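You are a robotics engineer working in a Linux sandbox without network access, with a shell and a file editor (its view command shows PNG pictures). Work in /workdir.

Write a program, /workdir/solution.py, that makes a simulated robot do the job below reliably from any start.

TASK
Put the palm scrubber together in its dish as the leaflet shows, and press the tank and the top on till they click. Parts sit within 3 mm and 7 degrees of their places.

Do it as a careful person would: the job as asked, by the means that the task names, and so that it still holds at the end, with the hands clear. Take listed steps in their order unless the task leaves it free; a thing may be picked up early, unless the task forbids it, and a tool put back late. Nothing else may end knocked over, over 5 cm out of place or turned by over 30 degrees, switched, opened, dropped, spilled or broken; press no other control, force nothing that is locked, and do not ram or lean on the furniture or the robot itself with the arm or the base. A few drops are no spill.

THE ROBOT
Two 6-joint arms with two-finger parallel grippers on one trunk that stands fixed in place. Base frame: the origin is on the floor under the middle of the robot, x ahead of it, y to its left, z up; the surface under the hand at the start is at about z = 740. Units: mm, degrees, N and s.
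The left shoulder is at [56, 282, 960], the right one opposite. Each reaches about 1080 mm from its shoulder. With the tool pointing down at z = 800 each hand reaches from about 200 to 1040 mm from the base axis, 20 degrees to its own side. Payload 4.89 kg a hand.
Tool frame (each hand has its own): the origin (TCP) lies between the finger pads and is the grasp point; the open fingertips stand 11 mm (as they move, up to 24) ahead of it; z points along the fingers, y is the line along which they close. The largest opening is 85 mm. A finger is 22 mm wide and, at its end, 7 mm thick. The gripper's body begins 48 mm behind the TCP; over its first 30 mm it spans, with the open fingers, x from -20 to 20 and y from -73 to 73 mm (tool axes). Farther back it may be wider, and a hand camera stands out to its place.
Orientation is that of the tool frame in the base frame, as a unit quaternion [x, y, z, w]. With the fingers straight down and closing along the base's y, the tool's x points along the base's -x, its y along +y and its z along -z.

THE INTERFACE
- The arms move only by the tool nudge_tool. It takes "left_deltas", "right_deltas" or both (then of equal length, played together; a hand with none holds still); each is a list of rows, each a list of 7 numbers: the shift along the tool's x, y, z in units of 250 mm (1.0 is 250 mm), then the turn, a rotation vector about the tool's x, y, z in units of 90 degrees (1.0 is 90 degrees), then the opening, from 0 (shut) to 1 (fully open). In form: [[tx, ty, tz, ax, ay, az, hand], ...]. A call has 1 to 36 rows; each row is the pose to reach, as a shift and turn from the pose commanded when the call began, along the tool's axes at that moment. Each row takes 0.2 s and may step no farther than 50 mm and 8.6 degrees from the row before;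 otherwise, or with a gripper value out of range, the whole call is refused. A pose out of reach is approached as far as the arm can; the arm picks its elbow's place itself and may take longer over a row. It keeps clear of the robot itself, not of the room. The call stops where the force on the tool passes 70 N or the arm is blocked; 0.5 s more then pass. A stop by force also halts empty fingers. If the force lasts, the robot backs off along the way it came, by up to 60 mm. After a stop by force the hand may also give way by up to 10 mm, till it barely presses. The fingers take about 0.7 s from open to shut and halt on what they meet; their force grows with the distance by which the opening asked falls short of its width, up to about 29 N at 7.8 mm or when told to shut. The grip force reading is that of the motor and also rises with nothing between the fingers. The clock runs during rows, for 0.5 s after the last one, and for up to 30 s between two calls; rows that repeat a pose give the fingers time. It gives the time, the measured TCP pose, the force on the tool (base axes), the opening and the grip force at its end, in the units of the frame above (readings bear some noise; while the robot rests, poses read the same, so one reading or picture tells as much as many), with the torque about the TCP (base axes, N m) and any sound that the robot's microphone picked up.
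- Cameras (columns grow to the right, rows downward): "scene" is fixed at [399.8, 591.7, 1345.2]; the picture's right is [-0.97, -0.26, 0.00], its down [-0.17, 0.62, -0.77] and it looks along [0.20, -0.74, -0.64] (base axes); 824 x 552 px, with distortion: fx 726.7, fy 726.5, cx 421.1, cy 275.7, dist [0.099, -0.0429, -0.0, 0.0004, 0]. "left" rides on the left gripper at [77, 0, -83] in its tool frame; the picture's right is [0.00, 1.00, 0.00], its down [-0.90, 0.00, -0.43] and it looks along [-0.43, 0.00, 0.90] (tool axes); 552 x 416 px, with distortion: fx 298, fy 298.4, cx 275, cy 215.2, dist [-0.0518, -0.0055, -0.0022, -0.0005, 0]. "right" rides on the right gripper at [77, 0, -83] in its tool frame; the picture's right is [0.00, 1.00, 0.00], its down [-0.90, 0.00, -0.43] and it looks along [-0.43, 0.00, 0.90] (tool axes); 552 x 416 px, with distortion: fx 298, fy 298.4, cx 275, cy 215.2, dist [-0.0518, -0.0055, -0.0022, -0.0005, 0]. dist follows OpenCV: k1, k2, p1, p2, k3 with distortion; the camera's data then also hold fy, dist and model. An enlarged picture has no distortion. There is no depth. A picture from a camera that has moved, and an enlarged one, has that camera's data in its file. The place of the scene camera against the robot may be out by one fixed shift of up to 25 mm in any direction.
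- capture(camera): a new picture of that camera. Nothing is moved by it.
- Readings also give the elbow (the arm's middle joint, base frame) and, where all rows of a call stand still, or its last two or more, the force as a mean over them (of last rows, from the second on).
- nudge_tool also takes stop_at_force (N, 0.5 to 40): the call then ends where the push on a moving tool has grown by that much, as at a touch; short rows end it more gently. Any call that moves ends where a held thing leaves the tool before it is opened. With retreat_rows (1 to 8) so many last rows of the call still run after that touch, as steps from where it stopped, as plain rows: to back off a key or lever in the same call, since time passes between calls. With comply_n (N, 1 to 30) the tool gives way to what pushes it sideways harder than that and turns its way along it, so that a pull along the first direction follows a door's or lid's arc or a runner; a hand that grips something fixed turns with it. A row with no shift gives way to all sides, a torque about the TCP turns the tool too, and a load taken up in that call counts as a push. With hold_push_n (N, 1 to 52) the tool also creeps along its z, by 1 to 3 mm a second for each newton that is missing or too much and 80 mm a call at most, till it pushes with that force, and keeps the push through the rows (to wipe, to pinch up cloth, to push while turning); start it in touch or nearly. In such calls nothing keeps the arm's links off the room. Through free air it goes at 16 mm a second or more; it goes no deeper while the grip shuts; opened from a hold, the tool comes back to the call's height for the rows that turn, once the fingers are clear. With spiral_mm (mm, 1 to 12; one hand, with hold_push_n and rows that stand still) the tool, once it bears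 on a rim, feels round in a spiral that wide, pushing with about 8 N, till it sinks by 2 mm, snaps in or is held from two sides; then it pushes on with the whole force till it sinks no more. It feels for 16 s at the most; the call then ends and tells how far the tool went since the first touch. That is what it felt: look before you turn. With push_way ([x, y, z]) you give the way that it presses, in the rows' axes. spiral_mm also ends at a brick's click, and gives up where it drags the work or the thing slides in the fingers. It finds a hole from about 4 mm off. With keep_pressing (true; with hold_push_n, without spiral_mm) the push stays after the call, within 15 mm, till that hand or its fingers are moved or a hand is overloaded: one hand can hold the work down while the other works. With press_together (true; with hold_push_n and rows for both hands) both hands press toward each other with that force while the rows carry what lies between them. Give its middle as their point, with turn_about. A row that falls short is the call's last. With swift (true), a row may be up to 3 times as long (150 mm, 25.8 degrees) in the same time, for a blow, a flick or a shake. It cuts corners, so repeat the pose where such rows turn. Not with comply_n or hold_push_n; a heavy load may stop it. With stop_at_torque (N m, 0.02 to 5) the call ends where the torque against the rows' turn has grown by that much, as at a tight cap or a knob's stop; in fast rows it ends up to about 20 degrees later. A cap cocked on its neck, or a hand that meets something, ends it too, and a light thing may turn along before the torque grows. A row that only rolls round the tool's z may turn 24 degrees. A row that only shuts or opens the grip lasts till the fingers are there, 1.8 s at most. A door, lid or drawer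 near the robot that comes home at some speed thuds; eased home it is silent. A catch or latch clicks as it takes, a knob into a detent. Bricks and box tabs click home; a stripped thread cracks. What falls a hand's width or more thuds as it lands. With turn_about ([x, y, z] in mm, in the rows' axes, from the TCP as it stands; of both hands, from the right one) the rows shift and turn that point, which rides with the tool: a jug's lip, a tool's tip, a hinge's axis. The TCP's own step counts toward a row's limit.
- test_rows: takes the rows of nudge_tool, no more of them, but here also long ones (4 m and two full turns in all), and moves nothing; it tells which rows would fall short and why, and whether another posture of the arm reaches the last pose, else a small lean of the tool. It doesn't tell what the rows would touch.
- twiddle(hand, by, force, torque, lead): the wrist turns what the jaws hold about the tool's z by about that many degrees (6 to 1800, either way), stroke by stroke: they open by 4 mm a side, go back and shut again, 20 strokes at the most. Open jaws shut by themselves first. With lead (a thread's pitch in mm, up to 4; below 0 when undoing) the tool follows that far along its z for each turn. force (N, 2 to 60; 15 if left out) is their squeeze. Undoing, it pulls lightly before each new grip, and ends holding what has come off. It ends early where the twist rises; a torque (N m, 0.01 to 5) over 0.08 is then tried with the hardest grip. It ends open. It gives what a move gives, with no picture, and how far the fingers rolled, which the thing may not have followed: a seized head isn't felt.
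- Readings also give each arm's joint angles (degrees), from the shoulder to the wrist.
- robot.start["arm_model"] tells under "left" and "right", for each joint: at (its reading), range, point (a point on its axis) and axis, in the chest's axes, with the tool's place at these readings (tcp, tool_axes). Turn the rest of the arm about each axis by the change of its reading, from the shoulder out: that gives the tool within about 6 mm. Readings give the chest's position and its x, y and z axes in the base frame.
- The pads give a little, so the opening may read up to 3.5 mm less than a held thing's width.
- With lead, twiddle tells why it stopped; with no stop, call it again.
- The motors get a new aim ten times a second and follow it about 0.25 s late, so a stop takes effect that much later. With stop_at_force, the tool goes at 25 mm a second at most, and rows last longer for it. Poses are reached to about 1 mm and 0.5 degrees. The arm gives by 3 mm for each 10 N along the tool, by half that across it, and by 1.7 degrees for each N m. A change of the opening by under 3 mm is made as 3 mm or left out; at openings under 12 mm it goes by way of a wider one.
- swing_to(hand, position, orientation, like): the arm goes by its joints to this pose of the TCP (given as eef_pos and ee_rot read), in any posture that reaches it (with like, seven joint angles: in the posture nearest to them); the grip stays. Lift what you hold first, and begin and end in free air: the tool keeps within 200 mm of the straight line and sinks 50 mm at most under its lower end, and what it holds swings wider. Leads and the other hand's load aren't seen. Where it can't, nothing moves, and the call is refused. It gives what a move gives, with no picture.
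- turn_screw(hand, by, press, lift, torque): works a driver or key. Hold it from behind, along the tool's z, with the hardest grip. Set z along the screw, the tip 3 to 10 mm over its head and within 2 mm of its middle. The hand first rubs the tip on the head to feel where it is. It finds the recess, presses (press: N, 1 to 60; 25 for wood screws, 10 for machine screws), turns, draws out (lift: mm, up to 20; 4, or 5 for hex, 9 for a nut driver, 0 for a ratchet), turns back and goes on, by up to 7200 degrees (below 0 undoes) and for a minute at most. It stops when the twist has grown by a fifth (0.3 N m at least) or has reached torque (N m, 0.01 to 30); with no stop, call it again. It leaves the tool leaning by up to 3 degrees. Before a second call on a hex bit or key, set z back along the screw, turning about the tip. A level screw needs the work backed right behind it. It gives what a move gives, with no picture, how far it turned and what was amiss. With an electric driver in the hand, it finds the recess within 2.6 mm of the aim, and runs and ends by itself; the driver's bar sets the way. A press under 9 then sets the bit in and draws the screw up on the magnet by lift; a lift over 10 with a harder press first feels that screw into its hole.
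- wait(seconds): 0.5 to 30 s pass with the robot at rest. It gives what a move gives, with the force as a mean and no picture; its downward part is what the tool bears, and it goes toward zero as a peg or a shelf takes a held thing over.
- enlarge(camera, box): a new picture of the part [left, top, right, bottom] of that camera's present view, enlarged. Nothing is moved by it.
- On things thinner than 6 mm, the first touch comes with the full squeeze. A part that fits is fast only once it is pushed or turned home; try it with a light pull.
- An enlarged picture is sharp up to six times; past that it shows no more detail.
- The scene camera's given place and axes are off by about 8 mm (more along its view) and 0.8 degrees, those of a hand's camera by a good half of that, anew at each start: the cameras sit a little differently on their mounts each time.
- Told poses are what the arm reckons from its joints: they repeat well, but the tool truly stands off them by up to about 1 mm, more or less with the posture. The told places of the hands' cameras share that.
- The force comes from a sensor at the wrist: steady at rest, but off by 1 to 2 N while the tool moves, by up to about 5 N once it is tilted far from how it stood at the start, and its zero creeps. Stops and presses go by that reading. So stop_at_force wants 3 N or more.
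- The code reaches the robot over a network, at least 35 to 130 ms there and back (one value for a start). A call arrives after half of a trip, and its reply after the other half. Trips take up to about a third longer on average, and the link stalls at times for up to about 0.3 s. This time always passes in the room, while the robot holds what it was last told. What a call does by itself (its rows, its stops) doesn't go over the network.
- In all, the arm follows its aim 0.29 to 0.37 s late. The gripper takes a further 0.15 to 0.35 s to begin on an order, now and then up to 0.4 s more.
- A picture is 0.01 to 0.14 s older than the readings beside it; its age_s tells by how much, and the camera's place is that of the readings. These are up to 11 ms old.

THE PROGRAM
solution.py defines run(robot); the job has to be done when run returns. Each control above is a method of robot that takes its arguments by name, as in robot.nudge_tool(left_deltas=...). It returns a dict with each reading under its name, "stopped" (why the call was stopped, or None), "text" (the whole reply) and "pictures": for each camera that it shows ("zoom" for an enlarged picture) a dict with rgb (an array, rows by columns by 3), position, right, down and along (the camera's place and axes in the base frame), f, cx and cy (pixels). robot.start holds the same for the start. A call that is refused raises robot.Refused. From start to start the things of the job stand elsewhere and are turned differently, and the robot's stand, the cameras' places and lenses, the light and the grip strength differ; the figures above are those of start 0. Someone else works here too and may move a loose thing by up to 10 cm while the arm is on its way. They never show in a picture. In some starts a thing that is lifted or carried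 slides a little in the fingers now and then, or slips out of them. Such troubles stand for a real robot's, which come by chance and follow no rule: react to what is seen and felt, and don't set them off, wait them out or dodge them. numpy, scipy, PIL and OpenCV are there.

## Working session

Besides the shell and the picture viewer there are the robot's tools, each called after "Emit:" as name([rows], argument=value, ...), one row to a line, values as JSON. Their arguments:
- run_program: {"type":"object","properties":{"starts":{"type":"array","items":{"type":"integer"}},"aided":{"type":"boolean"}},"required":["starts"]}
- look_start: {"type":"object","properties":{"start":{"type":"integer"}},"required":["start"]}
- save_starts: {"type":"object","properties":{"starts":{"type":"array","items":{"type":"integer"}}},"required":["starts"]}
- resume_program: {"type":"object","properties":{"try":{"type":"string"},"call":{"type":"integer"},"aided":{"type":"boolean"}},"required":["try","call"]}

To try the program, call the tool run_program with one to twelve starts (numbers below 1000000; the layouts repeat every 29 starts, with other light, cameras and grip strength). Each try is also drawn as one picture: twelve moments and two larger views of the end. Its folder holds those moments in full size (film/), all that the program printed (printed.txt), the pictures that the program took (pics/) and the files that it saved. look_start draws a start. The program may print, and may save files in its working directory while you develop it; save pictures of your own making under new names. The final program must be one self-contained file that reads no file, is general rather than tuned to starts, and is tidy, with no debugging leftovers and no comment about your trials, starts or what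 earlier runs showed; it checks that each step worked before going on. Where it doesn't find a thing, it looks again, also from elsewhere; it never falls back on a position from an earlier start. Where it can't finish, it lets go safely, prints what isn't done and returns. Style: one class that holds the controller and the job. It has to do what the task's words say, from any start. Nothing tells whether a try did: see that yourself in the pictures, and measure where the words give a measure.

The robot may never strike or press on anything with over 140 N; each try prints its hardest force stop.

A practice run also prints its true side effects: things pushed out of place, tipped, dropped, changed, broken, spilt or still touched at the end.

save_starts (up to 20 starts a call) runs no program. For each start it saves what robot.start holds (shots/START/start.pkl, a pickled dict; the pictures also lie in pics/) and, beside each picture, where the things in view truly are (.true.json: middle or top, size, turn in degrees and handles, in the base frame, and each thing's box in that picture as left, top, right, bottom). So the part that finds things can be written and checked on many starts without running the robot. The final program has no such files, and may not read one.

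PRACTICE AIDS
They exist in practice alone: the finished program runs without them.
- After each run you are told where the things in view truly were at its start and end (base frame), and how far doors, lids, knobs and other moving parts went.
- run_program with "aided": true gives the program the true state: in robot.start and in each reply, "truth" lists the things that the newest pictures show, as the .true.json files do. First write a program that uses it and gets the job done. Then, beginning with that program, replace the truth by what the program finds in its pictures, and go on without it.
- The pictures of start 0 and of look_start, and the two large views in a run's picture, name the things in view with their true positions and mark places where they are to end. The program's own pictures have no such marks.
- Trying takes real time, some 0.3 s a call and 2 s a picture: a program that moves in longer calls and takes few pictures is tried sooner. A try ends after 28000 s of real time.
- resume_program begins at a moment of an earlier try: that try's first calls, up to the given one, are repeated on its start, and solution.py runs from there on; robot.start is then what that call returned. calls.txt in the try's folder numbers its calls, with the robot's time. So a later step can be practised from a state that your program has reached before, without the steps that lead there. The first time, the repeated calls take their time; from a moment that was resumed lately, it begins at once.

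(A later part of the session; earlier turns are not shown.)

```bash
cd /workdir; ls runs | tail -8; cat ev; echo ----; cut -c1-260 runs/058_start256/out.txt
```

```text
057_start256
057_start257
057_start258
057_start259
057_start260
058_start255
058_start256
058_start259
#!/bin/bash
# events of a run
grep -E "${2:-INJECT|SETB|state|grasp|press|left the}" /workdir/runs/$1/out.txt | sed -E 's/ +/ /g; s/\(\[.*\] 0.00\) //; s/ set\(\)//; s/ c[0-9]+ / /' | cut -c1-${3:-130}
----
    7 c9 s0 table ([760.92 -74.39 753.  ] 548.92 -290.39 139.61 [870.91 -75.35 741.  ])
   14 c16 s1 table ([764.   -75.98 753.  ] 552.00 -293.98 140.02 [930.   -75.98 741.  ])
   14 c16 s2 find dish [ 694.38 -106.63  764.25] 0.86 0.78 0
   14 c16 s3 find dish [ 544.12 -103.52  752.25] 0.13 0.11 0
   14 c16 s4 find dish [857.81 -39.9  764.25] 0.13 0.18 0
   14 c16 s5 find dish [545.11   8.76 752.25] 0.10 0.09 0
   14 c16 s6 find dish [549.09 100.18 752.25] 0.08 0.09 0
   14 c16 s7 find top [ 646.03 -207.73  756.  ] 0.95 0.87 0
   14 c16 s8 find seal [707.12  89.84 756.  ] 0.48 0.91 0
   14 c16 s9 find seal [ 920.16 -260.9   744.  ] 0.12 0.48 0
   14 c16 s10 find head [801.81  61.72 773.  ] 0.88 0.84 0
   14 c16 s11 find head [859.14 -40.14 773.  ] 0.53 0.47 0
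   14 c16 s12 find head [ 554.36 -292.94  761.  ] 0.19 0.19 0
   14 c16 s13 find head [ 544.61 -217.92  761.  ] 0.14 0.26 0
   14 c16 s14 find head [550.95 135.23 761.  ] 0.13 0.39 0
   14 c16 s15 find tank [834.4 -42.5 779. ] 0.69 0.74 0
   14 c16 s16 find tank [ 553.46 -288.52  767.  ] 0.20 0.26 0
   14 c16 s17 find tank [ 545.29 -215.49  767.  ] 0.15 0.40 0
   14 c16 s18 find tank [547.22 -27.64 767.  ] 0.06 0.39 0
   14 c16 s19 find tank [546.26  11.76 767.  ] 0.06 0.39 0
   14 c16 s20 find valve [ 813.22 -105.71  763.5 ] 0.87 0.94 0
   14 c16 s21 find spring [ 783.96 -252.73  762.85] 0.42 0.62 0
   14 c16 s22 find spring [ 922.74 -256.61  750.85] 0.23 0.24 0
   14 c16 s23 find spring [796.15 125.15 750.85] 0.13 0.19 0
   14 c16 s24 find spring [922.74 133.62 750.85] 0.12 0.11 0
   14 c16 s25 find spring [831.53 132.63 750.85] 0.09 0.27 0
   55 c32 s33 calibration right dish [ -3.29  -1.45 -12.29] [-0.05  0.06 -0.78] [0.82 1.51 1.   0.78 1.34 1.28 1.08 0.98]
   57 c39 s34 table ([761.38 -79.2  753.  ] 545.38 -301.20 140.80 [936.35 -76.15 741.  ])
   57 c39 s35 find dish [ 690.78 -111.05  764.25] 0.89 0.85 0
   57 c39 s36 find dish [854.08 -40.57 764.25] 0.09 0.22 0
   57 c39 s37 find top [ 642.03 -215.75  756.  ] 0.96 0.79 0
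   57 c39 s38 find seal [700.67  89.58 756.  ] 0.47 1.00 0
   57 c39 s39 find head [798.4   61.82 773.  ] 0.75 0.83 0
   57 c39 s40 find head [856.31 -39.88 773.  ] 0.65 0.74 0
   57 c39 s41 find tank [835.32 -43.32 779.  ] 0.74 0.82 0
   57 c39 s42 find valve [ 811.71 -108.12  763.5 ] 0.90 1.00 0
   57 c39 s43 find spring [ 783.61 -260.52  762.85] 0.38 0.74 0
   57 c39 s44 find spring [ 934.2  -216.27  750.85] 0.15 0.27 0
   57 c39 s45 find spring [ 932.67 -144.69  750.85] 0.14 0.30 0
   57 c39 s46 find spring [930.62  34.76 750.85] 0.13 0.32 0
   57 c39 s47 find spring [932.67 -97.15 750.85] 0.13 0.24 0
   75 c43 s51 inspect dish 0.96 ERR [ 0.5 -1.6  0. ] tilt 0.0/0 at [691.0, -110.0, 764.0]
  100 c58 s59 calibration left dish [ 0.74 -1.78 -9.34] [-0.2   0.21  0.14] [1.89 2.52 1.33 1.21 1.66 1.79]
  103 c62 s63 inspect head 0.95 ERR [1.3 0.9 0. ] tilt 0.0/0 at [794.0, 61.0, 773.0]
  103 c62 s63 state head 202.23 -5.77 0.00 set()
  103 c62 s63 grasp head mount left ([ 0.    0.   39.53] [ 0.  0. -1.] 0.00) 67.50 roll -1.61 [ 0.  0. -1.] (22.55 31.63)
  115 c65 s64 still there head 0.91 [-1.35 -1.16  1.45]
  117 c67 s65 still there head 0.90 [-1.48 -0.94  1.53]
  119 c68 s65 grip head 54.00 [-0.09  0.1  -0.67] [-0.5  0.3  1.7]
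  119 c68 s65 carry head 6 11 [42.02 43.98 33.14]
  126 c73 s67 socket dish 0.91 [-0.36  2.12  0.37] 0.04 ERR [0.2 0.5 0.4] tilt 0.0/0 at [691.0, -110.0, 764.0]
  126 c74 s71 load head choice 1 (0.62 [ 1.05  0.69 -0.01] 0.53) (0.89 [ 1.9   0.75 -2.1 ] 0.38) (0.89 [ 1.99  0.75 -2.22] 0.30) ERR [-0.6  1.6  2.1] tilt 0.4/0 at [732.0, -135.0, 829.0]
  132 c77 s71 lower head offset [0. 0. 0.] at [0.31 0.29 2.17] short 2.17
  145 c85 s75 inspect dish 0.95 ERR [-0.  -0.5  0.4] tilt 0.0/0 at [691.0, -110.0, 764.0]
  145 c85 s80 inspect head 0.95 ERR [ 0.3 -0.4 -0.5] tilt 0.5/0 at [692.0, -110.0, 779.0]
  145 c85 s80 state head 1.34 -0.60 0.49 set()
  151 c89 s83 inspect valve 1.00 ERR [ 0.4 -1.1 -0.5] tilt 0.0/0 at [809.0, -107.0, 764.0]
  151 c89 s83 state valve 118.50 -33.11 0.00 set()
  151 c89 s83 grasp valve mount right ([ 0.   0.  35.7] [ 0.  0. -1.] 0.00) 26.00 roll -1.84 [ 0.  0. -1.] (11.51 16.92)
  157 c92 s84 still there valve 1.00 [-0.96 -0.12  0.95]
  158 c94 s85 still there valve 0.98 [-0.82 -0.08  0.89]
  160 c95 s85 grip valve 12.00 [-0.32  0.16  0.6 ] [ 0.2 -0.2  0.1]
  160 c95 s85 carry valve 4 7 [23.86 31.78 34.15]
  164 c99 s87 socket head 0.96 [ 0.95 -0.73  0.25] 0.02 ERR [-0.1 -1.2  0.4] tilt 0.0/0 at [692.0, -110.0, 779.0]
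  164 c100 s91 load valve choice 1 (0.87 [-0.25 -1.37 -0.01] 1.22) (0.95 [ 0.17 -1.4  -0.9 ] 1.87) (0.97 [-0.96 -1.3   0.6 ] 4.07) ERR [ 0.3 -0.8  0. ] tilt 1.9/1 at [715.0, -105.0, 848.0]
  169 c103 s91 lower valve offset [0. 0. 0.] at [0.38 0.04 5.37] short 0.06
  176 c111 s95 inspect dish 0.95 ERR [-0.  -1.6  1.1] tilt 0.0/0 at [691.0, -110.0, 764.0]
  176 c111 s99 natural 0.77 ERR [-0.7 -0.5  1.5] tilt 0.0/0 at [692.0, -110.0, 797.0] free 0.75 ERR [-0.7 -0.4  1.7] tilt 0.8/0 at [692.0, -110.0, 797.0]
  176 c111 s101 inspect valve 0.82 ERR [-0.7 -0.5  1.5] tilt 0.0/0 at [692.0, -110.0, 797.0]
  176 c111 s101 state valve 1.11 1.15 0.00 set()
  184 c115 s104 inspect seal 1.00 ERR [ 0.5 -1.5  0. ] tilt 0.0/0 at [700.0, 90.0, 756.0]
  184 c115 s104 state seal 200.38 -34.17 0.00 set()
  184 c115 s104 grasp seal mount right ([ 9.61 20.6  26.43] [-0.42  0.   -0.91] 0.00) 18.50 roll -2.50 [ 0.37  0.21 -0.91] (1.08 45.89)
  191 c118 s105 still there seal 0.98 [-0.82 -0.35  0.8 ]
  193 c120 s106 still there seal 0.91 [-0.77 -0.42  1.09]
  194 c121 s106 grip seal 7.20 [-0.27  0.2   0.14] [ 0.3  1.2 -0.4]
  194 c121 s106 carry seal 7 11 [31.49 48.62 65.76]
  200 c125 s108 socket head 0.84 [ 0.36 -0.3  -0.02] 0.00 ERR [-0.7 -1.9  0.9] tilt 0.0/0 at [692.0, -110.0, 779.0]
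  200 c126 s112 load seal choice 0 (0.91 [ 0.08 -0.68 -0.05] 0.53) (0.95 [ 0.53 -1.02 -1.01] 0.43) (0.95 [ 0.58 -1.04 -1.08] 0.43) ERR [-0.3 -1.   0.2] tilt 0.7/0 at [734.0, -100.0, 840.0]
  204 c129 s112 lower seal offset [0. 0. 0.] at [ 0.12 -0.1  13.4 ] short 1.69
  212 c135 s116 inspect dish 0.94 ERR [-0.  -1.6  1.8] tilt 0.0/0 at [691.0, -110.0, 764.0]
  212 c135 s121 inspect seal 0.93 ERR [-0.9 -1.   0.9] tilt 21.2/21 at [691.0, -112.0, 798.0]
  212 c135 s121 state seal 1.58 8.09 21.23 set()
  220 c137 s121 press seal [ 0.54  0.71 11.63] [0.  1.9 1.5]
  225 c142 s125 inspect dish 0.93 ERR [ 0.  -1.4  0.5] tilt 0.0/0 at [691.0, -110.0, 764.0]
  225 c142 s130 inspect seal 0.94 ERR [-0.4 -1.3 -1.2] tilt 20.1/20 at [691.0, -112.0, 798.0]
  225 c142 s130 state seal 1.95 7.27 20.12 set()
  233 c144 s130 press seal [ 0.46  0.59 12.  ] [ 0.5 -0.1  0.9]
  238 c149 s134 inspect dish 0.94 ERR [ 0.1 -1.5  0.9] tilt 0.0/0 at [691.0, -110.0, 764.0]
  238 c149 s139 inspect seal 0.95 ERR [ 0.2 -0.8 -0.4] tilt 17.0/17 at [691.0, -112.0, 797.0]
  238 c149 s139 state seal 1.37 6.61 17.00 set()
  238 c149 s139 SETBACK seal the fingers cannot get at it
  246 c154 s143 inspect dish 0.94 ERR [ 0.  -1.4  1.4] tilt 0.0/0 at [691.0, -110.0, 764.0]
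  246 c154 s148 inspect seal 0.95 ERR [ 0.  -0.8  0.3] tilt 17.0/17 at [691.0, -112.0, 797.0]
  246 c154 s148 state seal 1.40 6.86 17.01 set()
  246 c154 s148 SETBACK seal the fingers cannot get at it
  253 c159 s152 inspect dish 0.94 ERR [-0.2 -1.4  2. ] tilt 0.0/0 at [691.0, -110.0, 764.0]
  253 c159 s157 inspect seal 0.96 ERR [-0.4 -0.7  1.2] tilt 17.2/17 at [691.0, -112.0, 797.0]
  253 c159 s157 state seal 1.32 7.21 17.22 set()
  253 c159 s157 SETBACK seal the fingers cannot get at it
  261 c164 s161 inspect dish 0.94 ERR [ 0.1 -1.7  0.8] tilt 0.0/0 at [691.0, -110.0, 764.0]
  261 c164 s166 inspect seal 0.95 ERR [ 0.2 -0.9 -0.4] tilt 16.8/17 at [691.0, -112.0, 797.0]
  261 c164 s166 state seal 1.26 6.70 16.77 set()
  261 c164 s166 SETBACK seal the fingers cannot get at it
```

```bash
cd /workdir; cut -c1-260 runs/058_start259/out.txt; echo; echo =======; cut -c1-260 runs/058_start255/out.txt | head -90
```

```text
    8 c9 s0 table ([704.64 -27.08 753.  ] 494.64 -247.08 192.92 [833.47 -20.33 741.  ])
   14 c16 s1 table ([705.44 -28.2  753.  ] 493.44 -248.20 191.80 [834.26 -21.45 741.  ])
   14 c16 s2 find dish [618.47 -34.98 764.25] 0.87 0.65 0
   14 c16 s3 find dish [502.91 -99.37 752.25] 0.16 0.04 0
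   14 c16 s4 find top [ 639.   -202.52  768.  ] 0.97 0.84 0
   14 c16 s5 find seal [722.44 -50.41 756.  ] 0.49 1.00 0
   14 c16 s6 find head [656.95 136.98 773.  ] 0.77 0.90 0
   14 c16 s7 find head [ 784.63 -201.45  773.  ] 0.59 0.51 0
   14 c16 s8 find head [ 501.38 -257.07  761.  ] 0.25 0.30 0
   14 c16 s9 find head [490.15 187.98 761.  ] 0.19 0.27 0
   14 c16 s10 find head [488.2   72.82 761.  ] 0.17 0.39 0
   14 c16 s11 find tank [ 764.01 -188.26  779.  ] 0.72 0.79 0
   14 c16 s12 find tank [ 502.03 -253.95  767.  ] 0.26 0.28 0
   14 c16 s13 find tank [489.51  81.54 767.  ] 0.17 0.19 0
   14 c16 s14 find tank [ 490.48 -187.52  767.  ] 0.17 0.17 0
   14 c16 s15 find valve [766.09 155.7  763.5 ] 0.88 1.00 0
   14 c16 s16 find spring [ 674.57 -132.19  762.85] 0.39 0.77 0
   14 c16 s17 find spring [ 836.78 -138.04  750.85] 0.17 0.25 0
   14 c16 s18 find spring [832.29 -50.67 750.85] 0.17 0.26 0
   14 c16 s19 find spring [829.79 -10.73 750.85] 0.17 0.26 0
   14 c16 s20 find spring [ 837.28 -150.02  750.85] 0.17 0.27 0
   51 c32 s28 calibration right dish [-2.26 -4.4  -1.61] [-0.41  0.26 -0.25] [1.65 1.9  4.86 1.14 2.26 1.34 6.08 3.14]
   51 c32 s28 calibration right dish [-2.13 -4.14 -1.84] [-0.39  0.24 -0.21] [1.08 1.67 5.11 1.31 2.16 1.62 2.01]
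   51 c32 s28 calibration right dish [-1.55 -4.51 -1.3 ] [-0.42  0.11 -0.17] [0.81 0.96 0.98 0.85 0.88 1.12]
   53 c39 s29 table ([703.7  -28.51 753.  ] 491.70 -248.51 193.49 [832.46 -20.63 741.  ])
   53 c39 s30 find dish [616.1  -35.68 764.25] 0.87 0.88 0
   53 c39 s31 find dish [ 500.7  -103.97  752.25] 0.16 0.05 0
   53 c39 s32 find top [ 637.56 -202.17  768.  ] 0.97 0.89 0
   53 c39 s33 find seal [720.07 -49.59 756.  ] 0.49 1.00 0
   53 c39 s34 find head [654.03 137.09 773.  ] 0.76 0.93 0
   53 c39 s35 find head [ 783.53 -201.13  773.  ] 0.57 0.53 0
   53 c39 s36 find head [ 500.57 -257.13  761.  ] 0.23 0.26 0
   53 c39 s37 find head [485.94  60.36 761.  ] 0.18 0.40 0
   53 c39 s38 find head [489.35 192.03 761.  ] 0.18 0.32 0
   53 c39 s39 find tank [ 762.39 -187.97  779.  ] 0.71 0.77 0
   53 c39 s40 find tank [ 501.64 -254.51  767.  ] 0.24 0.28 0
   53 c39 s41 find tank [487.21  59.6  767.  ] 0.19 0.25 0
   53 c39 s42 find tank [ 489.14 -187.65  767.  ] 0.16 0.24 0
   53 c39 s43 find valve [764.61 156.34 763.5 ] 0.88 1.00 0
   53 c39 s44 find spring [ 671.21 -131.37  762.85] 0.41 0.75 0
   53 c39 s45 find spring [ 834.88 -130.65  750.85] 0.17 0.26 0
   53 c39 s46 find spring [828.89 -34.85 750.85] 0.17 0.27 0
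   53 c39 s47 find spring [832.38 -78.26 750.85] 0.17 0.25 0
   53 c39 s48 find spring [ 833.88 -119.67  750.85] 0.17 0.27 0
   75 c43 s52 inspect dish 0.95 ERR [ 0.1 -0.8 -0.1] tilt 0.0/0 at [619.0, -37.0, 764.0]
   75 c43 s54 dish 10.67 [20.  0.  0.]
   88 c53 s58 inspect dish 0.95 ERR [ 0.3 -0.1  0.1] tilt 0.0/0 at [638.0, -38.0, 764.0]
   92 c57 s63 inspect head 0.96 ERR [-0.6  0.4  0. ] tilt 0.0/0 at [657.0, 131.0, 773.0]
   92 c57 s63 state head 170.48 -5.89 0.00 set()
   92 c57 s63 grasp head mount right ([ 0.    0.   39.53] [ 0.  0. -1.] 0.00) 67.50 roll 3.33 [ 0.  0. -1.] (22.55 22.41)
   96 c60 s64 still there head 0.91 [ 0.53 -1.4   1.17]
   98 c62 s65 still there head 0.88 [ 0.3  -1.69  1.34]
  100 c63 s65 grip head 53.60 [-0.49  0.37  0.23] [-0.1 -0.8  0.6]
  100 c63 s65 carry head 4 9 [28.24 44.83 58.63]
  106 c68 s67 socket dish 0.89 [-0.68 -1.31  0.5 ] 0.07 ERR [-0.4 -1.4  0.6] tilt 0.1/0 at [638.0, -38.0, 764.0]
  106 c69 s71 load head choice 1 (0.70 [-0.26 -1.48 -0.01] 0.85) (0.88 [ 0.35 -1.48 -1.49] 0.52) (0.88 [ 0.5  -1.48 -1.65] 0.51) ERR [-0.4 -1.7  0.9] tilt 0.7/0 at [684.0, -26.0, 829.0]
  112 c72 s71 lower head offset [0. 0. 0.] at [0.23 0.42 1.01] short 1.01
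  117 c78 s75 inspect dish 0.94 ERR [-0.2 -0.5 -0. ] tilt 0.0/0 at [638.0, -38.0, 764.0]
  117 c78 s80 inspect head 0.93 ERR [-0.2 -0.8  0.1] tilt 0.8/0 at [638.0, -37.0, 779.0]
  117 c78 s80 state head 0.64 0.34 0.78 set()
  147 c96 s88 calibration left dish [-0.98  0.22  0.19] [-0.03  0.39  0.04] [1.16 2.43 1.8  2.03 2.09 1.52 2.27 1.95]
  150 c100 s91 inspect valve 1.00 ERR [ 1.3 -0.5 -0.5] tilt 0.0/0 at [763.0, 151.0, 764.0]
  150 c100 s91 state valve 227.49 -32.74 0.00 set()
  150 c100 s91 grasp valve mount left ([ 0.   0.  35.7] [ 0.  0. -1.] 0.00) 26.00 roll 4.22 [ 0.  0. -1.] (11.51 12.50)
  156 c103 s92 still there valve 0.97 [-0.93  0.35  1.1 ]
  158 c105 s93 still there valve 0.99 [-0.85  0.41  1.11]
  159 c106 s93 grip valve 11.60 [0.02 0.26 0.3 ] [-1.  -0.7  0. ]
  159 c106 s93 carry valve 9 13 [24.87 37.12 50.73]
  165 c110 s95 socket head 0.94 [-0.05  0.89  0.22] 0.03 ERR [-0.3 -0.6 -0. ] tilt 0.0/0 at [638.0, -37.0, 779.0]
  165 c111 s99 load valve choice 1 (0.58 [-0.42 -0.01 -0.  ] 0.38) (0.95 [ 0.47 -0.17 -1.8 ] 1.62) (0.95 [-0.11 -0.16 -1.03] 3.04) ERR [ 0.3 -0.3  0.1] tilt 1.6/0 at [659.0, -51.0, 847.0]
  169 c114 s99 lower valve offset [0. 0. 0.] at [ 0.21 -0.03  6.05] short 0.17
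  175 c122 s103 inspect dish 0.94 ERR [-0.6  0.3  0.7] tilt 0.0/0 at [638.0, -38.0, 764.0]
  175 c122 s108 natural 0.69 ERR [-0.2 -0.   1. ] tilt 0.0/0 at [638.0, -38.0, 797.0] free 0.69 ERR [1.1 1.7 1.9] tilt 16.3/0 at [638.0, -38.0, 797.0]
  175 c122 s110 inspect valve 0.79 ERR [-0.2 -0.   1. ] tilt 0.0/0 at [638.0, -38.0, 797.0]
  175 c122 s110 state valve 0.56 0.98 0.00 set()
  187 c126 s113 inspect seal 1.00 ERR [1.  0.2 0. ] tilt 0.0/0 at [721.0, -52.0, 756.0]
  187 c126 s113 state seal 85.82 -33.78 0.00 set()
  187 c126 s113 grasp seal mount left ([  9.61 -20.6   26.43] [-0.42  0.   -0.91] 0.00) 18.50 roll 5.62 [ 0.37 -0.21 -0.91] (1.08 20.96)
  192 c129 s114 still there seal 0.96 [-0.63 -0.19  1.37]
  194 c131 s115 still there seal 0.90 [-0.73 -0.18  1.51]
  196 c132 s115 grip seal 6.80 [-0.61  0.17 -0.36] [-0.5  0.8  1.7]
  196 c132 s115 carry seal 0 5 [15.98  7.25 -1.32]
  199 c136 s117 socket head 0.84 [0.93 0.21 0.17] 0.01 ERR [ 0.3 -0.5  0.7] tilt 0.0/0 at [638.0, -37.0, 779.0]
  199 c137 s121 load seal choice 0 (0.91 [-0.65 -0.57  0.29] 0.64) (0.98 [ 0.02 -0.11 -1.09] 1.28) (0.98 [ 0.06 -0.09 -1.15] 1.31) ERR [ 0.8 -1.  -0.3] tilt 0.7/2 at [676.0, -60.0, 841.0]
  204 c140 s121 lower seal offset [0. 0. 0.] at [ 0.14  0.04 10.86] short -0.24
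  210 c146 s125 inspect dish 0.92 ERR [-0.3  0.2  0.8] tilt 0.0/0 at [638.0, -38.0, 764.0]
  210 c146 s130 inspect seal 0.95 ERR [ 0.3 -0.2 -0.1] tilt 0.8/0 at [638.0, -38.0, 789.0]
  210 c146 s130 state seal 0.71 -0.93 0.77 set()
  224 c152 s133 inspect tank 0.89 ERR [-0.4  1.2  0. ] tilt 0.0/0 at [774.0, -196.0, 779.0]
  224 c152 s133 state tank 207.61 -40.54 0.00 set()
  224 c152 s133 grasp tank mount right ([ 0.   0.  41.3] [ 0.  0. -1.] 0.00) 63.50 roll 7.28 [ 0.  0. -1.] (23.21 14.72)
  229 c154 s134 still there tank 0.14 [-1.02  3.21  0.07]
  229 c154 s134 SETBACK tank it has moved
  234 c159 s138 inspect tank 0.28 ERR [ 45.5 -51.  -32.3] tilt 71.7/0 at [738.0, -152.0, 779.0]
  250 c166 s139 table ([704.36 -28.3  753.  ] 492.36 -248.30 193.70 [833.11 -20.43 741.  ])
  250 c166 s140 find dish [636.22 -36.37 764.25] 0.49 0.87 0
  250 c166 s141 find dish [ 498.99 -102.19  752.25] 0.15 0.05 0
  250 c166 s142 find dish [484.07  89.36 752.25] 0.05 0.08 0
  250 c166 s143 find top [ 637.82 -202.41  768.  ] 0.97 0.88 0
  250 c166 s144 find spring [ 672.46 -131.59  762.85] 0.37 0.78 0
  250 c166 s145 find spring [833.73 -98.91 750.85] 0.17 0.26 0
  250 c166 s146 find spring [822.25  98.72 750.85] 0.17 0.35 0
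  250 c166 s147 find spring [832.73 -70.47 750.85] 0.17 0.29 0
  250 c166 s148 find spring [ 835.73 -133.85  750.85] 0.16 0.22 0
  250 c166 s149 find tank [ 728.02 -146.12  779.  ] 0.65 0.76 0
  250 c166 s150 find tank [ 501.88 -254.28  767.  ] 0.26 0.26 0
  250 c166 s151 find tank [486.48 147.94 767.  ] 0.17 0.28 0
  250 c166 s152 find tank [488.89  38.72 767.  ] 0.16 0.25 0
  269 c170 s155 inspect tank 0.88 ERR [-0.2 -0.5  0. ] tilt 0.0/0 at [738.0, -152.0, 779.0]
  269 c170 s155 state tank 152.20 -40.54 0.00 set()
  269 c170 s155 grasp tank mount right ([ 0.   0.  41.3] [ 0.  0. -1.] 0.00) 63.50 roll -3.98 [ 0.  0. -1.] (23.21 38.90)
  274 c172 s156 still there tank 0.91 [-0.88 -0.82  1.66]
  276 c174 s157 still there tank 0.92 [-0.45 -1.28  1.33]
  278 c175 s157 grip tank 50.00 [ 0.22 -0.44 -0.  ] [-0.7 -1.7  1. ]
  278 c175 s157 carry tank 2 9 [28.7  19.93 13.51]
  283 c179 s159 socket head 0.89 [-0.22 -0.46  0.15] 0.02 ERR [-0.5 -1.3  0.7] tilt 0.0/0 at [638.0, -37.0, 779.0]
  283 c180 s163 load tank choice 1 (0.75 [ 0.48 -1.35 -0.02] 1.10) (0.94 [ 1.37 -1.6  -1.59] 0.39) (0.94 [ 1.4  -1.6  -1.63] 0.39) ERR [-0.5 -2.   1.3] tilt 0.4/0 at [681.0, -26.0, 870.0]
  289 c183 s163 lower tank offset [0. 0. 0.] at [0.25 0.12 1.21] short 1.21
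  291 c184 s163    > ['heard: snap']
  298 c191 s167 inspect dish 0.92 ERR [-0.5 -0.5 -0.1] tilt 0.0/0 at [638.0, -38.0, 764.0]
  298 c191 s172 inspect tank 0.80 ERR [-0.1 -0.4  0.1] tilt 0.8/0 at [638.0, -37.0, 819.0]
  298 c191 s172 state tank 1.12 0.42 0.81 {'tank'}
  307 c195 s175 inspect spring 0.86 ERR [ 0.  -0.4 -0.1] tilt 0.0/0 at [671.0, -132.0, 763.0]
  307 c195 s175 state spring 99.79 -81.66 0.00 {'tank'}
  307 c195 s175 grasp spring mount right ([ 0.    0.   32.51] [ 0.  0. -1.] 0.00) 34.00 roll -1.16 [ 0.  0. -1.] (9.01 12.63)
  319 c198 s176 still there spring 0.91 [ 0.96 -0.81 -0.26]
  321 c200 s177 still there spring 0.86 [ 1.01 -1.    0.11]
  322 c201 s177 grip spring 20.00 [ 0.4   0.16 -0.29] [ 0.2 -1.   0.2]
  322 c201 s177 carry spring 0 9 [18.62  9.1   0.78]
  327 c205 s179 socket tank 0.92 [0.99 0.52 0.15] 0.04 ERR [ 0.4 -0.9 -0.2] tilt 0.0/0 at [638.0, -37.0, 819.0]
  327 c206 s183 load spring choice 0 (0.86 [-0.54 -1.76 -0.  ] 1.21) (0.88 [-0.7  -1.53 -0.45] 3.24) (0.88 [-1.09 -1.52 -0.12] 3.77) ERR [ 0.9 -0.7 -0.4] tilt 1.3/0 at [667.0, -31.0, 895.0]
  332 c209 s183 lower spring offset [0. 0. 0.] at [ 0.26 -0.04  3.36] short 0.05
  338 c217 s187 inspect dish 0.94 ERR [-0.1 -0.5 -0.1] tilt 0.0/0 at [638.0, -38.0, 764.0]
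  338 c217 s191 natural 0.79 ERR [-0.  -1.2 -0.1] tilt 0.0/0 at [638.0, -37.0, 845.0] free 0.81 ERR [-0.  -0.7  0.7] tilt 2.4/0 at [638.0, -37.0, 845.0]
  338 c217 s193 inspect spring 0.80 ERR [-0.  -1.2 -0.1] tilt 0.0/0 at [638.0, -37.0, 845.0]
  338 c217 s193 state spring 0.35 0.40 0.00 {'tank'}
  350 c221 s196 inspect top 0.98 ERR [-0.4 -0.4  0. ] tilt 0.0/0 at [638.0, -204.0, 768.0]
  350 c221 s196 state top 165.87 -81.60 0.00 {'tank'}
  350 c221 s196 grasp top mount right ([ 0.    0.   26.98] [ 0.  0. -1.] 0.00) 59.50 roll -51.99 [ 0.  0. -1.] (7.88 16.63)
  360 c224 s197 still there top 0.96 [0.37 0.19 0.31]
  362 c226 s198 still there top 0.95 [0.7  0.08 1.09]
  364 c227 s198 grip top 45.60 [-0.03  0.38  0.38] [ 0.2 -1.   0.7]
  364 c227 s198 carry top 5 12 [24.19 35.45 47.34]
  370 c231 s200 socket tank 0.86 [0.12 0.98 0.28] 0.02 ERR [-0.  -0.6 -0.1] tilt 0.0/0 at [638.0, -37.0, 819.0]
  370 c232 s204 load top choice 1 (0.78 [-1.7  -1.76 -0.02] 0.51) (0.89 [-1.01 -1.96 -1.1 ] 0.30) (0.89 [-1.01 -1.96 -1.11] 0.32) ERR [-0.3 -1.5  0.7] tilt 0.5/0 at [681.0, -27.0, 900.0]
  375 c235 s204 lower top offset [0. 0. 0.] at [ 0.22 -0.58  8.62] short 8.62
  378 c238 s204 lower top offset [1.4 0.  0. ] at [ 1.92 -0.28  7.92] short 7.92
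  381 c241 s204 lower top offset [0.7  1.21 0.  ] at [0.82 1.02 9.02] short 9.02
  384 c244 s204 lower top offset [-0.7   1.21  0.  ] at [ 0.02  1.72 10.62] short 10.62
  387 c247 s204 lower top offset [-1.4  0.   0. ] at [-1.18  0.02  8.52] short 8.52
  391 c250 s204 lower top offset [-0.7  -1.21  0.  ] at [ 0.22 -0.88  1.82] short 1.82
  394 c251 s204    > ['heard: snap']
  400 c258 s208 inspect dish 0.93 ERR [-0.2 -0.2 -0.4] tilt 0.0/0 at [638.0, -38.0, 764.0]
  400 c258 s213 inspect top 0.94 ERR [-0.  -0.5 -0.6] tilt 0.7/0 at [638.0, -37.0, 850.0]
  400 c258 s213 state top 0.73 -0.02 0.72 {'tank', 'top'}

=======
    8 c9 s0 table ([698.27 -18.91 753.  ] 496.27 -242.91 197.09 [872.27 -18.91 741.  ])
   14 c16 s1 table ([698.73 -19.   753.  ] 498.73 -243.00 197.00 [869.62 -24.96 741.  ])
   14 c16 s2 find dish [651.95 111.92 764.25] 0.91 0.86 0
   14 c16 s3 find top [ 722.87 -195.87  768.  ] 0.98 0.93 0
   14 c16 s4 find seal [600.94   6.87 744.  ] 0.48 0.81 0
   14 c16 s5 find head [775.27 146.84 773.  ] 0.89 0.77 0
   14 c16 s6 find head [617.88 202.77 761.  ] 0.16 0.23 0
   14 c16 s7 find head [ 851.84 -244.65  761.  ] 0.15 0.27 0
   14 c16 s8 find head [580.27 204.23 761.  ] 0.14 0.24 0
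   14 c16 s9 find tank [ 822.47 -113.89  767.  ] 0.74 0.89 0
   14 c16 s10 find tank [ 845.11 -243.49  767.  ] 0.16 0.30 0
   14 c16 s11 find valve [ 661.81 -158.86  763.5 ] 0.88 0.97 0
   14 c16 s12 find spring [ 719.34 -118.21  762.85] 0.42 0.74 0
   14 c16 s13 find spring [863.84 -86.96 750.85] 0.27 0.30 0
   14 c16 s14 find spring [ 861.84 -151.93  750.85] 0.23 0.28 0
   14 c16 s15 find spring [868.33  31.97 750.85] 0.23 0.36 0
   14 c16 s16 find spring [871.83 136.91 750.85] 0.23 0.29 0
   48 c29 s22 calibration right dish [-4.58 -1.41 -3.38] [ 0.04 -0.15 -0.47] [1.3  1.02 3.5  0.38 0.66 1.84]
   50 c36 s23 table ([696.3 -26.  753. ] 494.30 -252.00 190.00 [868.24 -30.5  741.  ])
   50 c36 s24 find dish [647.83 105.99 764.25] 0.91 0.92 0
   50 c36 s25 find top [ 722.09 -204.13  768.  ] 0.98 0.92 0
   50 c36 s26 find seal [597.5    0.18 744.  ] 0.48 0.67 0
   50 c36 s27 find head [770.98 141.67 773.  ] 0.88 0.89 0
   50 c36 s28 find head [614.04 196.87 761.  ] 0.16 0.21 0
   50 c36 s29 find head [ 849.41 -252.25  761.  ] 0.14 0.22 0
   50 c36 s30 find head [575.71 198.34 761.  ] 0.14 0.24 0
   50 c36 s31 find tank [ 821.33 -120.21  767.  ] 0.73 0.88 0
   50 c36 s32 find tank [ 844.11 -250.59  767.  ] 0.17 0.22 0
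   50 c36 s33 find valve [ 660.18 -166.92  763.5 ] 0.88 0.99 0
   50 c36 s34 find spring [ 717.57 -124.56  762.85] 0.47 0.79 0
   50 c36 s35 find spring [862.94 -92.15 750.85] 0.27 0.32 0
   50 c36 s36 find spring [863.94 -62.99 750.85] 0.23 0.35 0
   50 c36 s37 find spring [ 861.43 -157.99  750.85] 0.22 0.35 0
   50 c36 s38 find spring [865.95   8.38 750.85] 0.22 0.29 0
   69 c40 s42 inspect dish 0.96 ERR [0.8 0.5 2.2] tilt 0.0/0 at [648.0, 106.0, 764.0]
   96 c58 s52 calibration left dish [2.93 5.99 7.07] [-0.03  0.3   0.16] [2.82 3.22 2.07 1.23 1.22 1.38 0.73 0.58]
  100 c62 s55 inspect head 0.98 ERR [-0.   0.1  0. ] tilt 0.0/0 at [768.0, 138.0, 773.0]
  100 c62 s55 state head 123.25 -7.91 0.00 set()
  100 c62 s55 grasp head mount left ([ 0.    0.   39.53] [ 0.  0. -1.] 0.00) 67.50 roll 18.34 [ 0.  0. -1.] (22.55 12.35)
  104 c64 s56 still there head 0.93 [-0.31 -0.77  1.14]
  106 c66 s57 still there head 0.91 [-0.35 -0.09  1.46]
  108 c67 s57 grip head 53.30 [-0.25  0.22 -0.17] [0.1 0.2 0.7]
  108 c67 s57 carry head 2 6 [18.8  25.39 18.06]
  113 c71 s59 socket dish 0.91 [-1.29 -1.31 -0.04] 0.11 ERR [-0.4 -0.8  2.1] tilt 0.1/0 at [648.0, 106.0, 764.0]
  113 c72 s63 load head choice 1 (0.67 [-0.05  0.22 -0.01] 0.26) (0.90 [ 0.45  0.25 -1.45] 0.26) (0.89 [ 0.49  0.24 -1.49] 0.43) ERR [-1.1 -0.4  1.3] tilt 0.7/1 at [695.0, 95.0, 831.0]
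  118 c75 s63 lower head offset [0. 0. 0.] at [ 0.24 -0.15 -0.41] short -0.41
  124 c81 s67 inspect dish 0.94 ERR [-0.3 -0.5  0.6] tilt 0.0/0 at [648.0, 106.0, 764.0]
  124 c81 s72 inspect head 0.96 ERR [ 0.  -0.7  0. ] tilt 0.2/0 at [648.0, 106.0, 779.0]
  124 c81 s72 state head 0.38 -0.31 0.16 set()
  135 c87 s75 inspect valve 0.99 ERR [ 1.3  1.3 -0.5] tilt 0.0/0 at [658.0, -165.0, 764.0]
  135 c87 s75 state valve 269.41 -33.32 0.00 set()
  135 c87 s75 grasp valve mount right ([ 0.   0.  35.7] [ 0.  0. -1.] 0.00) 26.00 roll -3.62 [ 0.  0. -1.] (11.51 27.26)
  141 c90 s76 still there valve 0.00 [0. 0. 0.]
  141 c90 s76 SETBACK valve it has moved
  146 c95 s79 inspect valve 0.00 ERR [-16.7 -94.7   3.5] tilt 0.0/90 at [676.0, -69.0, 760.0]
  151 c102 s80 table ([695.79 -25.51 753.  ] 493.79 -251.51 190.49 [867.73 -30.01 741.  ])
  151 c102 s81 find dish [647.99 106.63 764.25] 0.58 0.80 0
  151 c102 s82 find top [ 721.7  -202.86  768.  ] 0.98 0.91 0
  151 c102 s83 find seal [597.81   0.21 744.  ] 0.49 0.69 0
  151 c102 s84 find tank [ 821.36 -118.98  767.  ] 0.78 0.89 0
  151 c102 s85 find tank [ 501.18 -255.09  767.  ] 0.26 0.28 0
  151 c102 s86 find tank [ 846.06 -251.21  767.  ] 0.18 0.20 0
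  151 c102 s87 find spring [ 717.21 -123.25  762.85] 0.45 0.78 0
  151 c102 s88 find spring [862.53 -90.65 750.85] 0.28 0.37 0
  151 c102 s89 find spring [ 861.03 -156.45  750.85] 0.23 0.28 0
  151 c102 s90 find spring [865.55  15.84 750.85] 0.22 0.30 0
  151 c102 s91 find spring [868.06 128.36 750.85] 0.22 0.27 0
  151 c102 s92 find valve [675.97 -67.45 763.5 ] 0.92 0.95 0
  169 c106 s94 natural 0.98 ERR [1.1 1.  0.9] tilt 90.0/90 at [676.0, -69.0, 760.0] free 0.98 ERR [1.1 1.  0.9] tilt 90.4/90 at [676.0, -69.0, 760.0]
  169 c106 s96 inspect valve 1.00 ERR [ 1.6  1.1 -1.1] tilt 90.0/90 at [676.0, -69.0, 760.0]
  169 c106 s96 state valve 175.99 -37.97 90.00 set()
  169 c106 s96 grasp valve stand right ([-8.04  0.   34.34] [ 0.77  0.   -0.64] 0.00) 26.00 roll -70.62 [ 0.11  0.63 -0.77] (1.26 16.56)
  178 c109 s97 still there valve 0.98 [-0.82 -0.79  1.9 ]
  179 c111 s98 still there valve 0.99 [-0.75 -0.99  2.16]
  181 c112 s98 grip valve 11.90 [ 0.43 -0.21  0.27] [-0.1  2.3  1. ]
  181 c112 s98 carry valve 21 21 [29.01 27.78 26.35]
  188 c116 s101 load valve choice 2 (0.70 [ 2.6   1.75 -2.11] 0.37) (0.92 [-1.94  1.76 -1.47] 0.85) (0.99 [-1.04  1.86  0.2 ] 11.17) ERR [-0.2  2.6 -1.4] tilt 11.4/179 at [683.0, -57.0, 782.0]
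  192 c118 s101 set down valve [ 0.68 -0.01 -0.51] [1.6 0.8 2.4]
  200 c125 s104 inspect valve 1.00 ERR [ 1.5  1.5 -0.5] tilt 0.0/180 at [683.0, -59.0, 764.0]
  200 c125 s104 state valve 167.08 -33.32 0.00 set()
  200 c125 s104 grasp valve mount right ([ 0.   0.  35.7] [ 0.  0. -1.] 0.00) 26.00 roll 4.52 [ 0.  0. -1.] (11.51 34.00)
  206 c128 s105 still there valve 1.00 [-0.65 -0.33  1.39]
  208 c130 s106 still there valve 1.00 [-0.49 -0.39  1.58]
  210 c131 s106 grip valve 11.90 [-0.05 -0.33 -0.1 ] [-0.4  0.   0.2]
  210 c131 s106 carry valve 5 10 [43.5  58.98 52.82]
  215 c135 s108 socket head 0.96 [1.42 1.42 0.23] 0.02 ERR [1.2 0.9 0.5] tilt 0.0/0 at [648.0, 106.0, 779.0]
  215 c136 s112 load valve choice 1 (0.75 [-2.21  1.12 -0.  ] 0.60) (0.96 [-0.68  0.53 -2.74] 1.70) (0.96 [-2.97  1.06  0.28] 6.09) ERR [0.3 2.1 1.1] tilt 1.7/179 at [669.0, 117.0, 848.0]
  215 c136 s112 SETBACK valve it has slid in the fingers
  222 c140 s115 load valve choice 0 (0.98 [1.02 0.75 0.01] 0.98) (0.97 [0.37 0.74 0.89] 1.03) (0.97 [-0.86  0.73  2.52] 2.85) ERR [-0.6  1.5  1.3] tilt 1.0/178 at [739.0, 64.0, 780.0]
  225 c142 s115 set down valve [-0.21  0.08  2.05] [-0.1  0.1  1. ]
```

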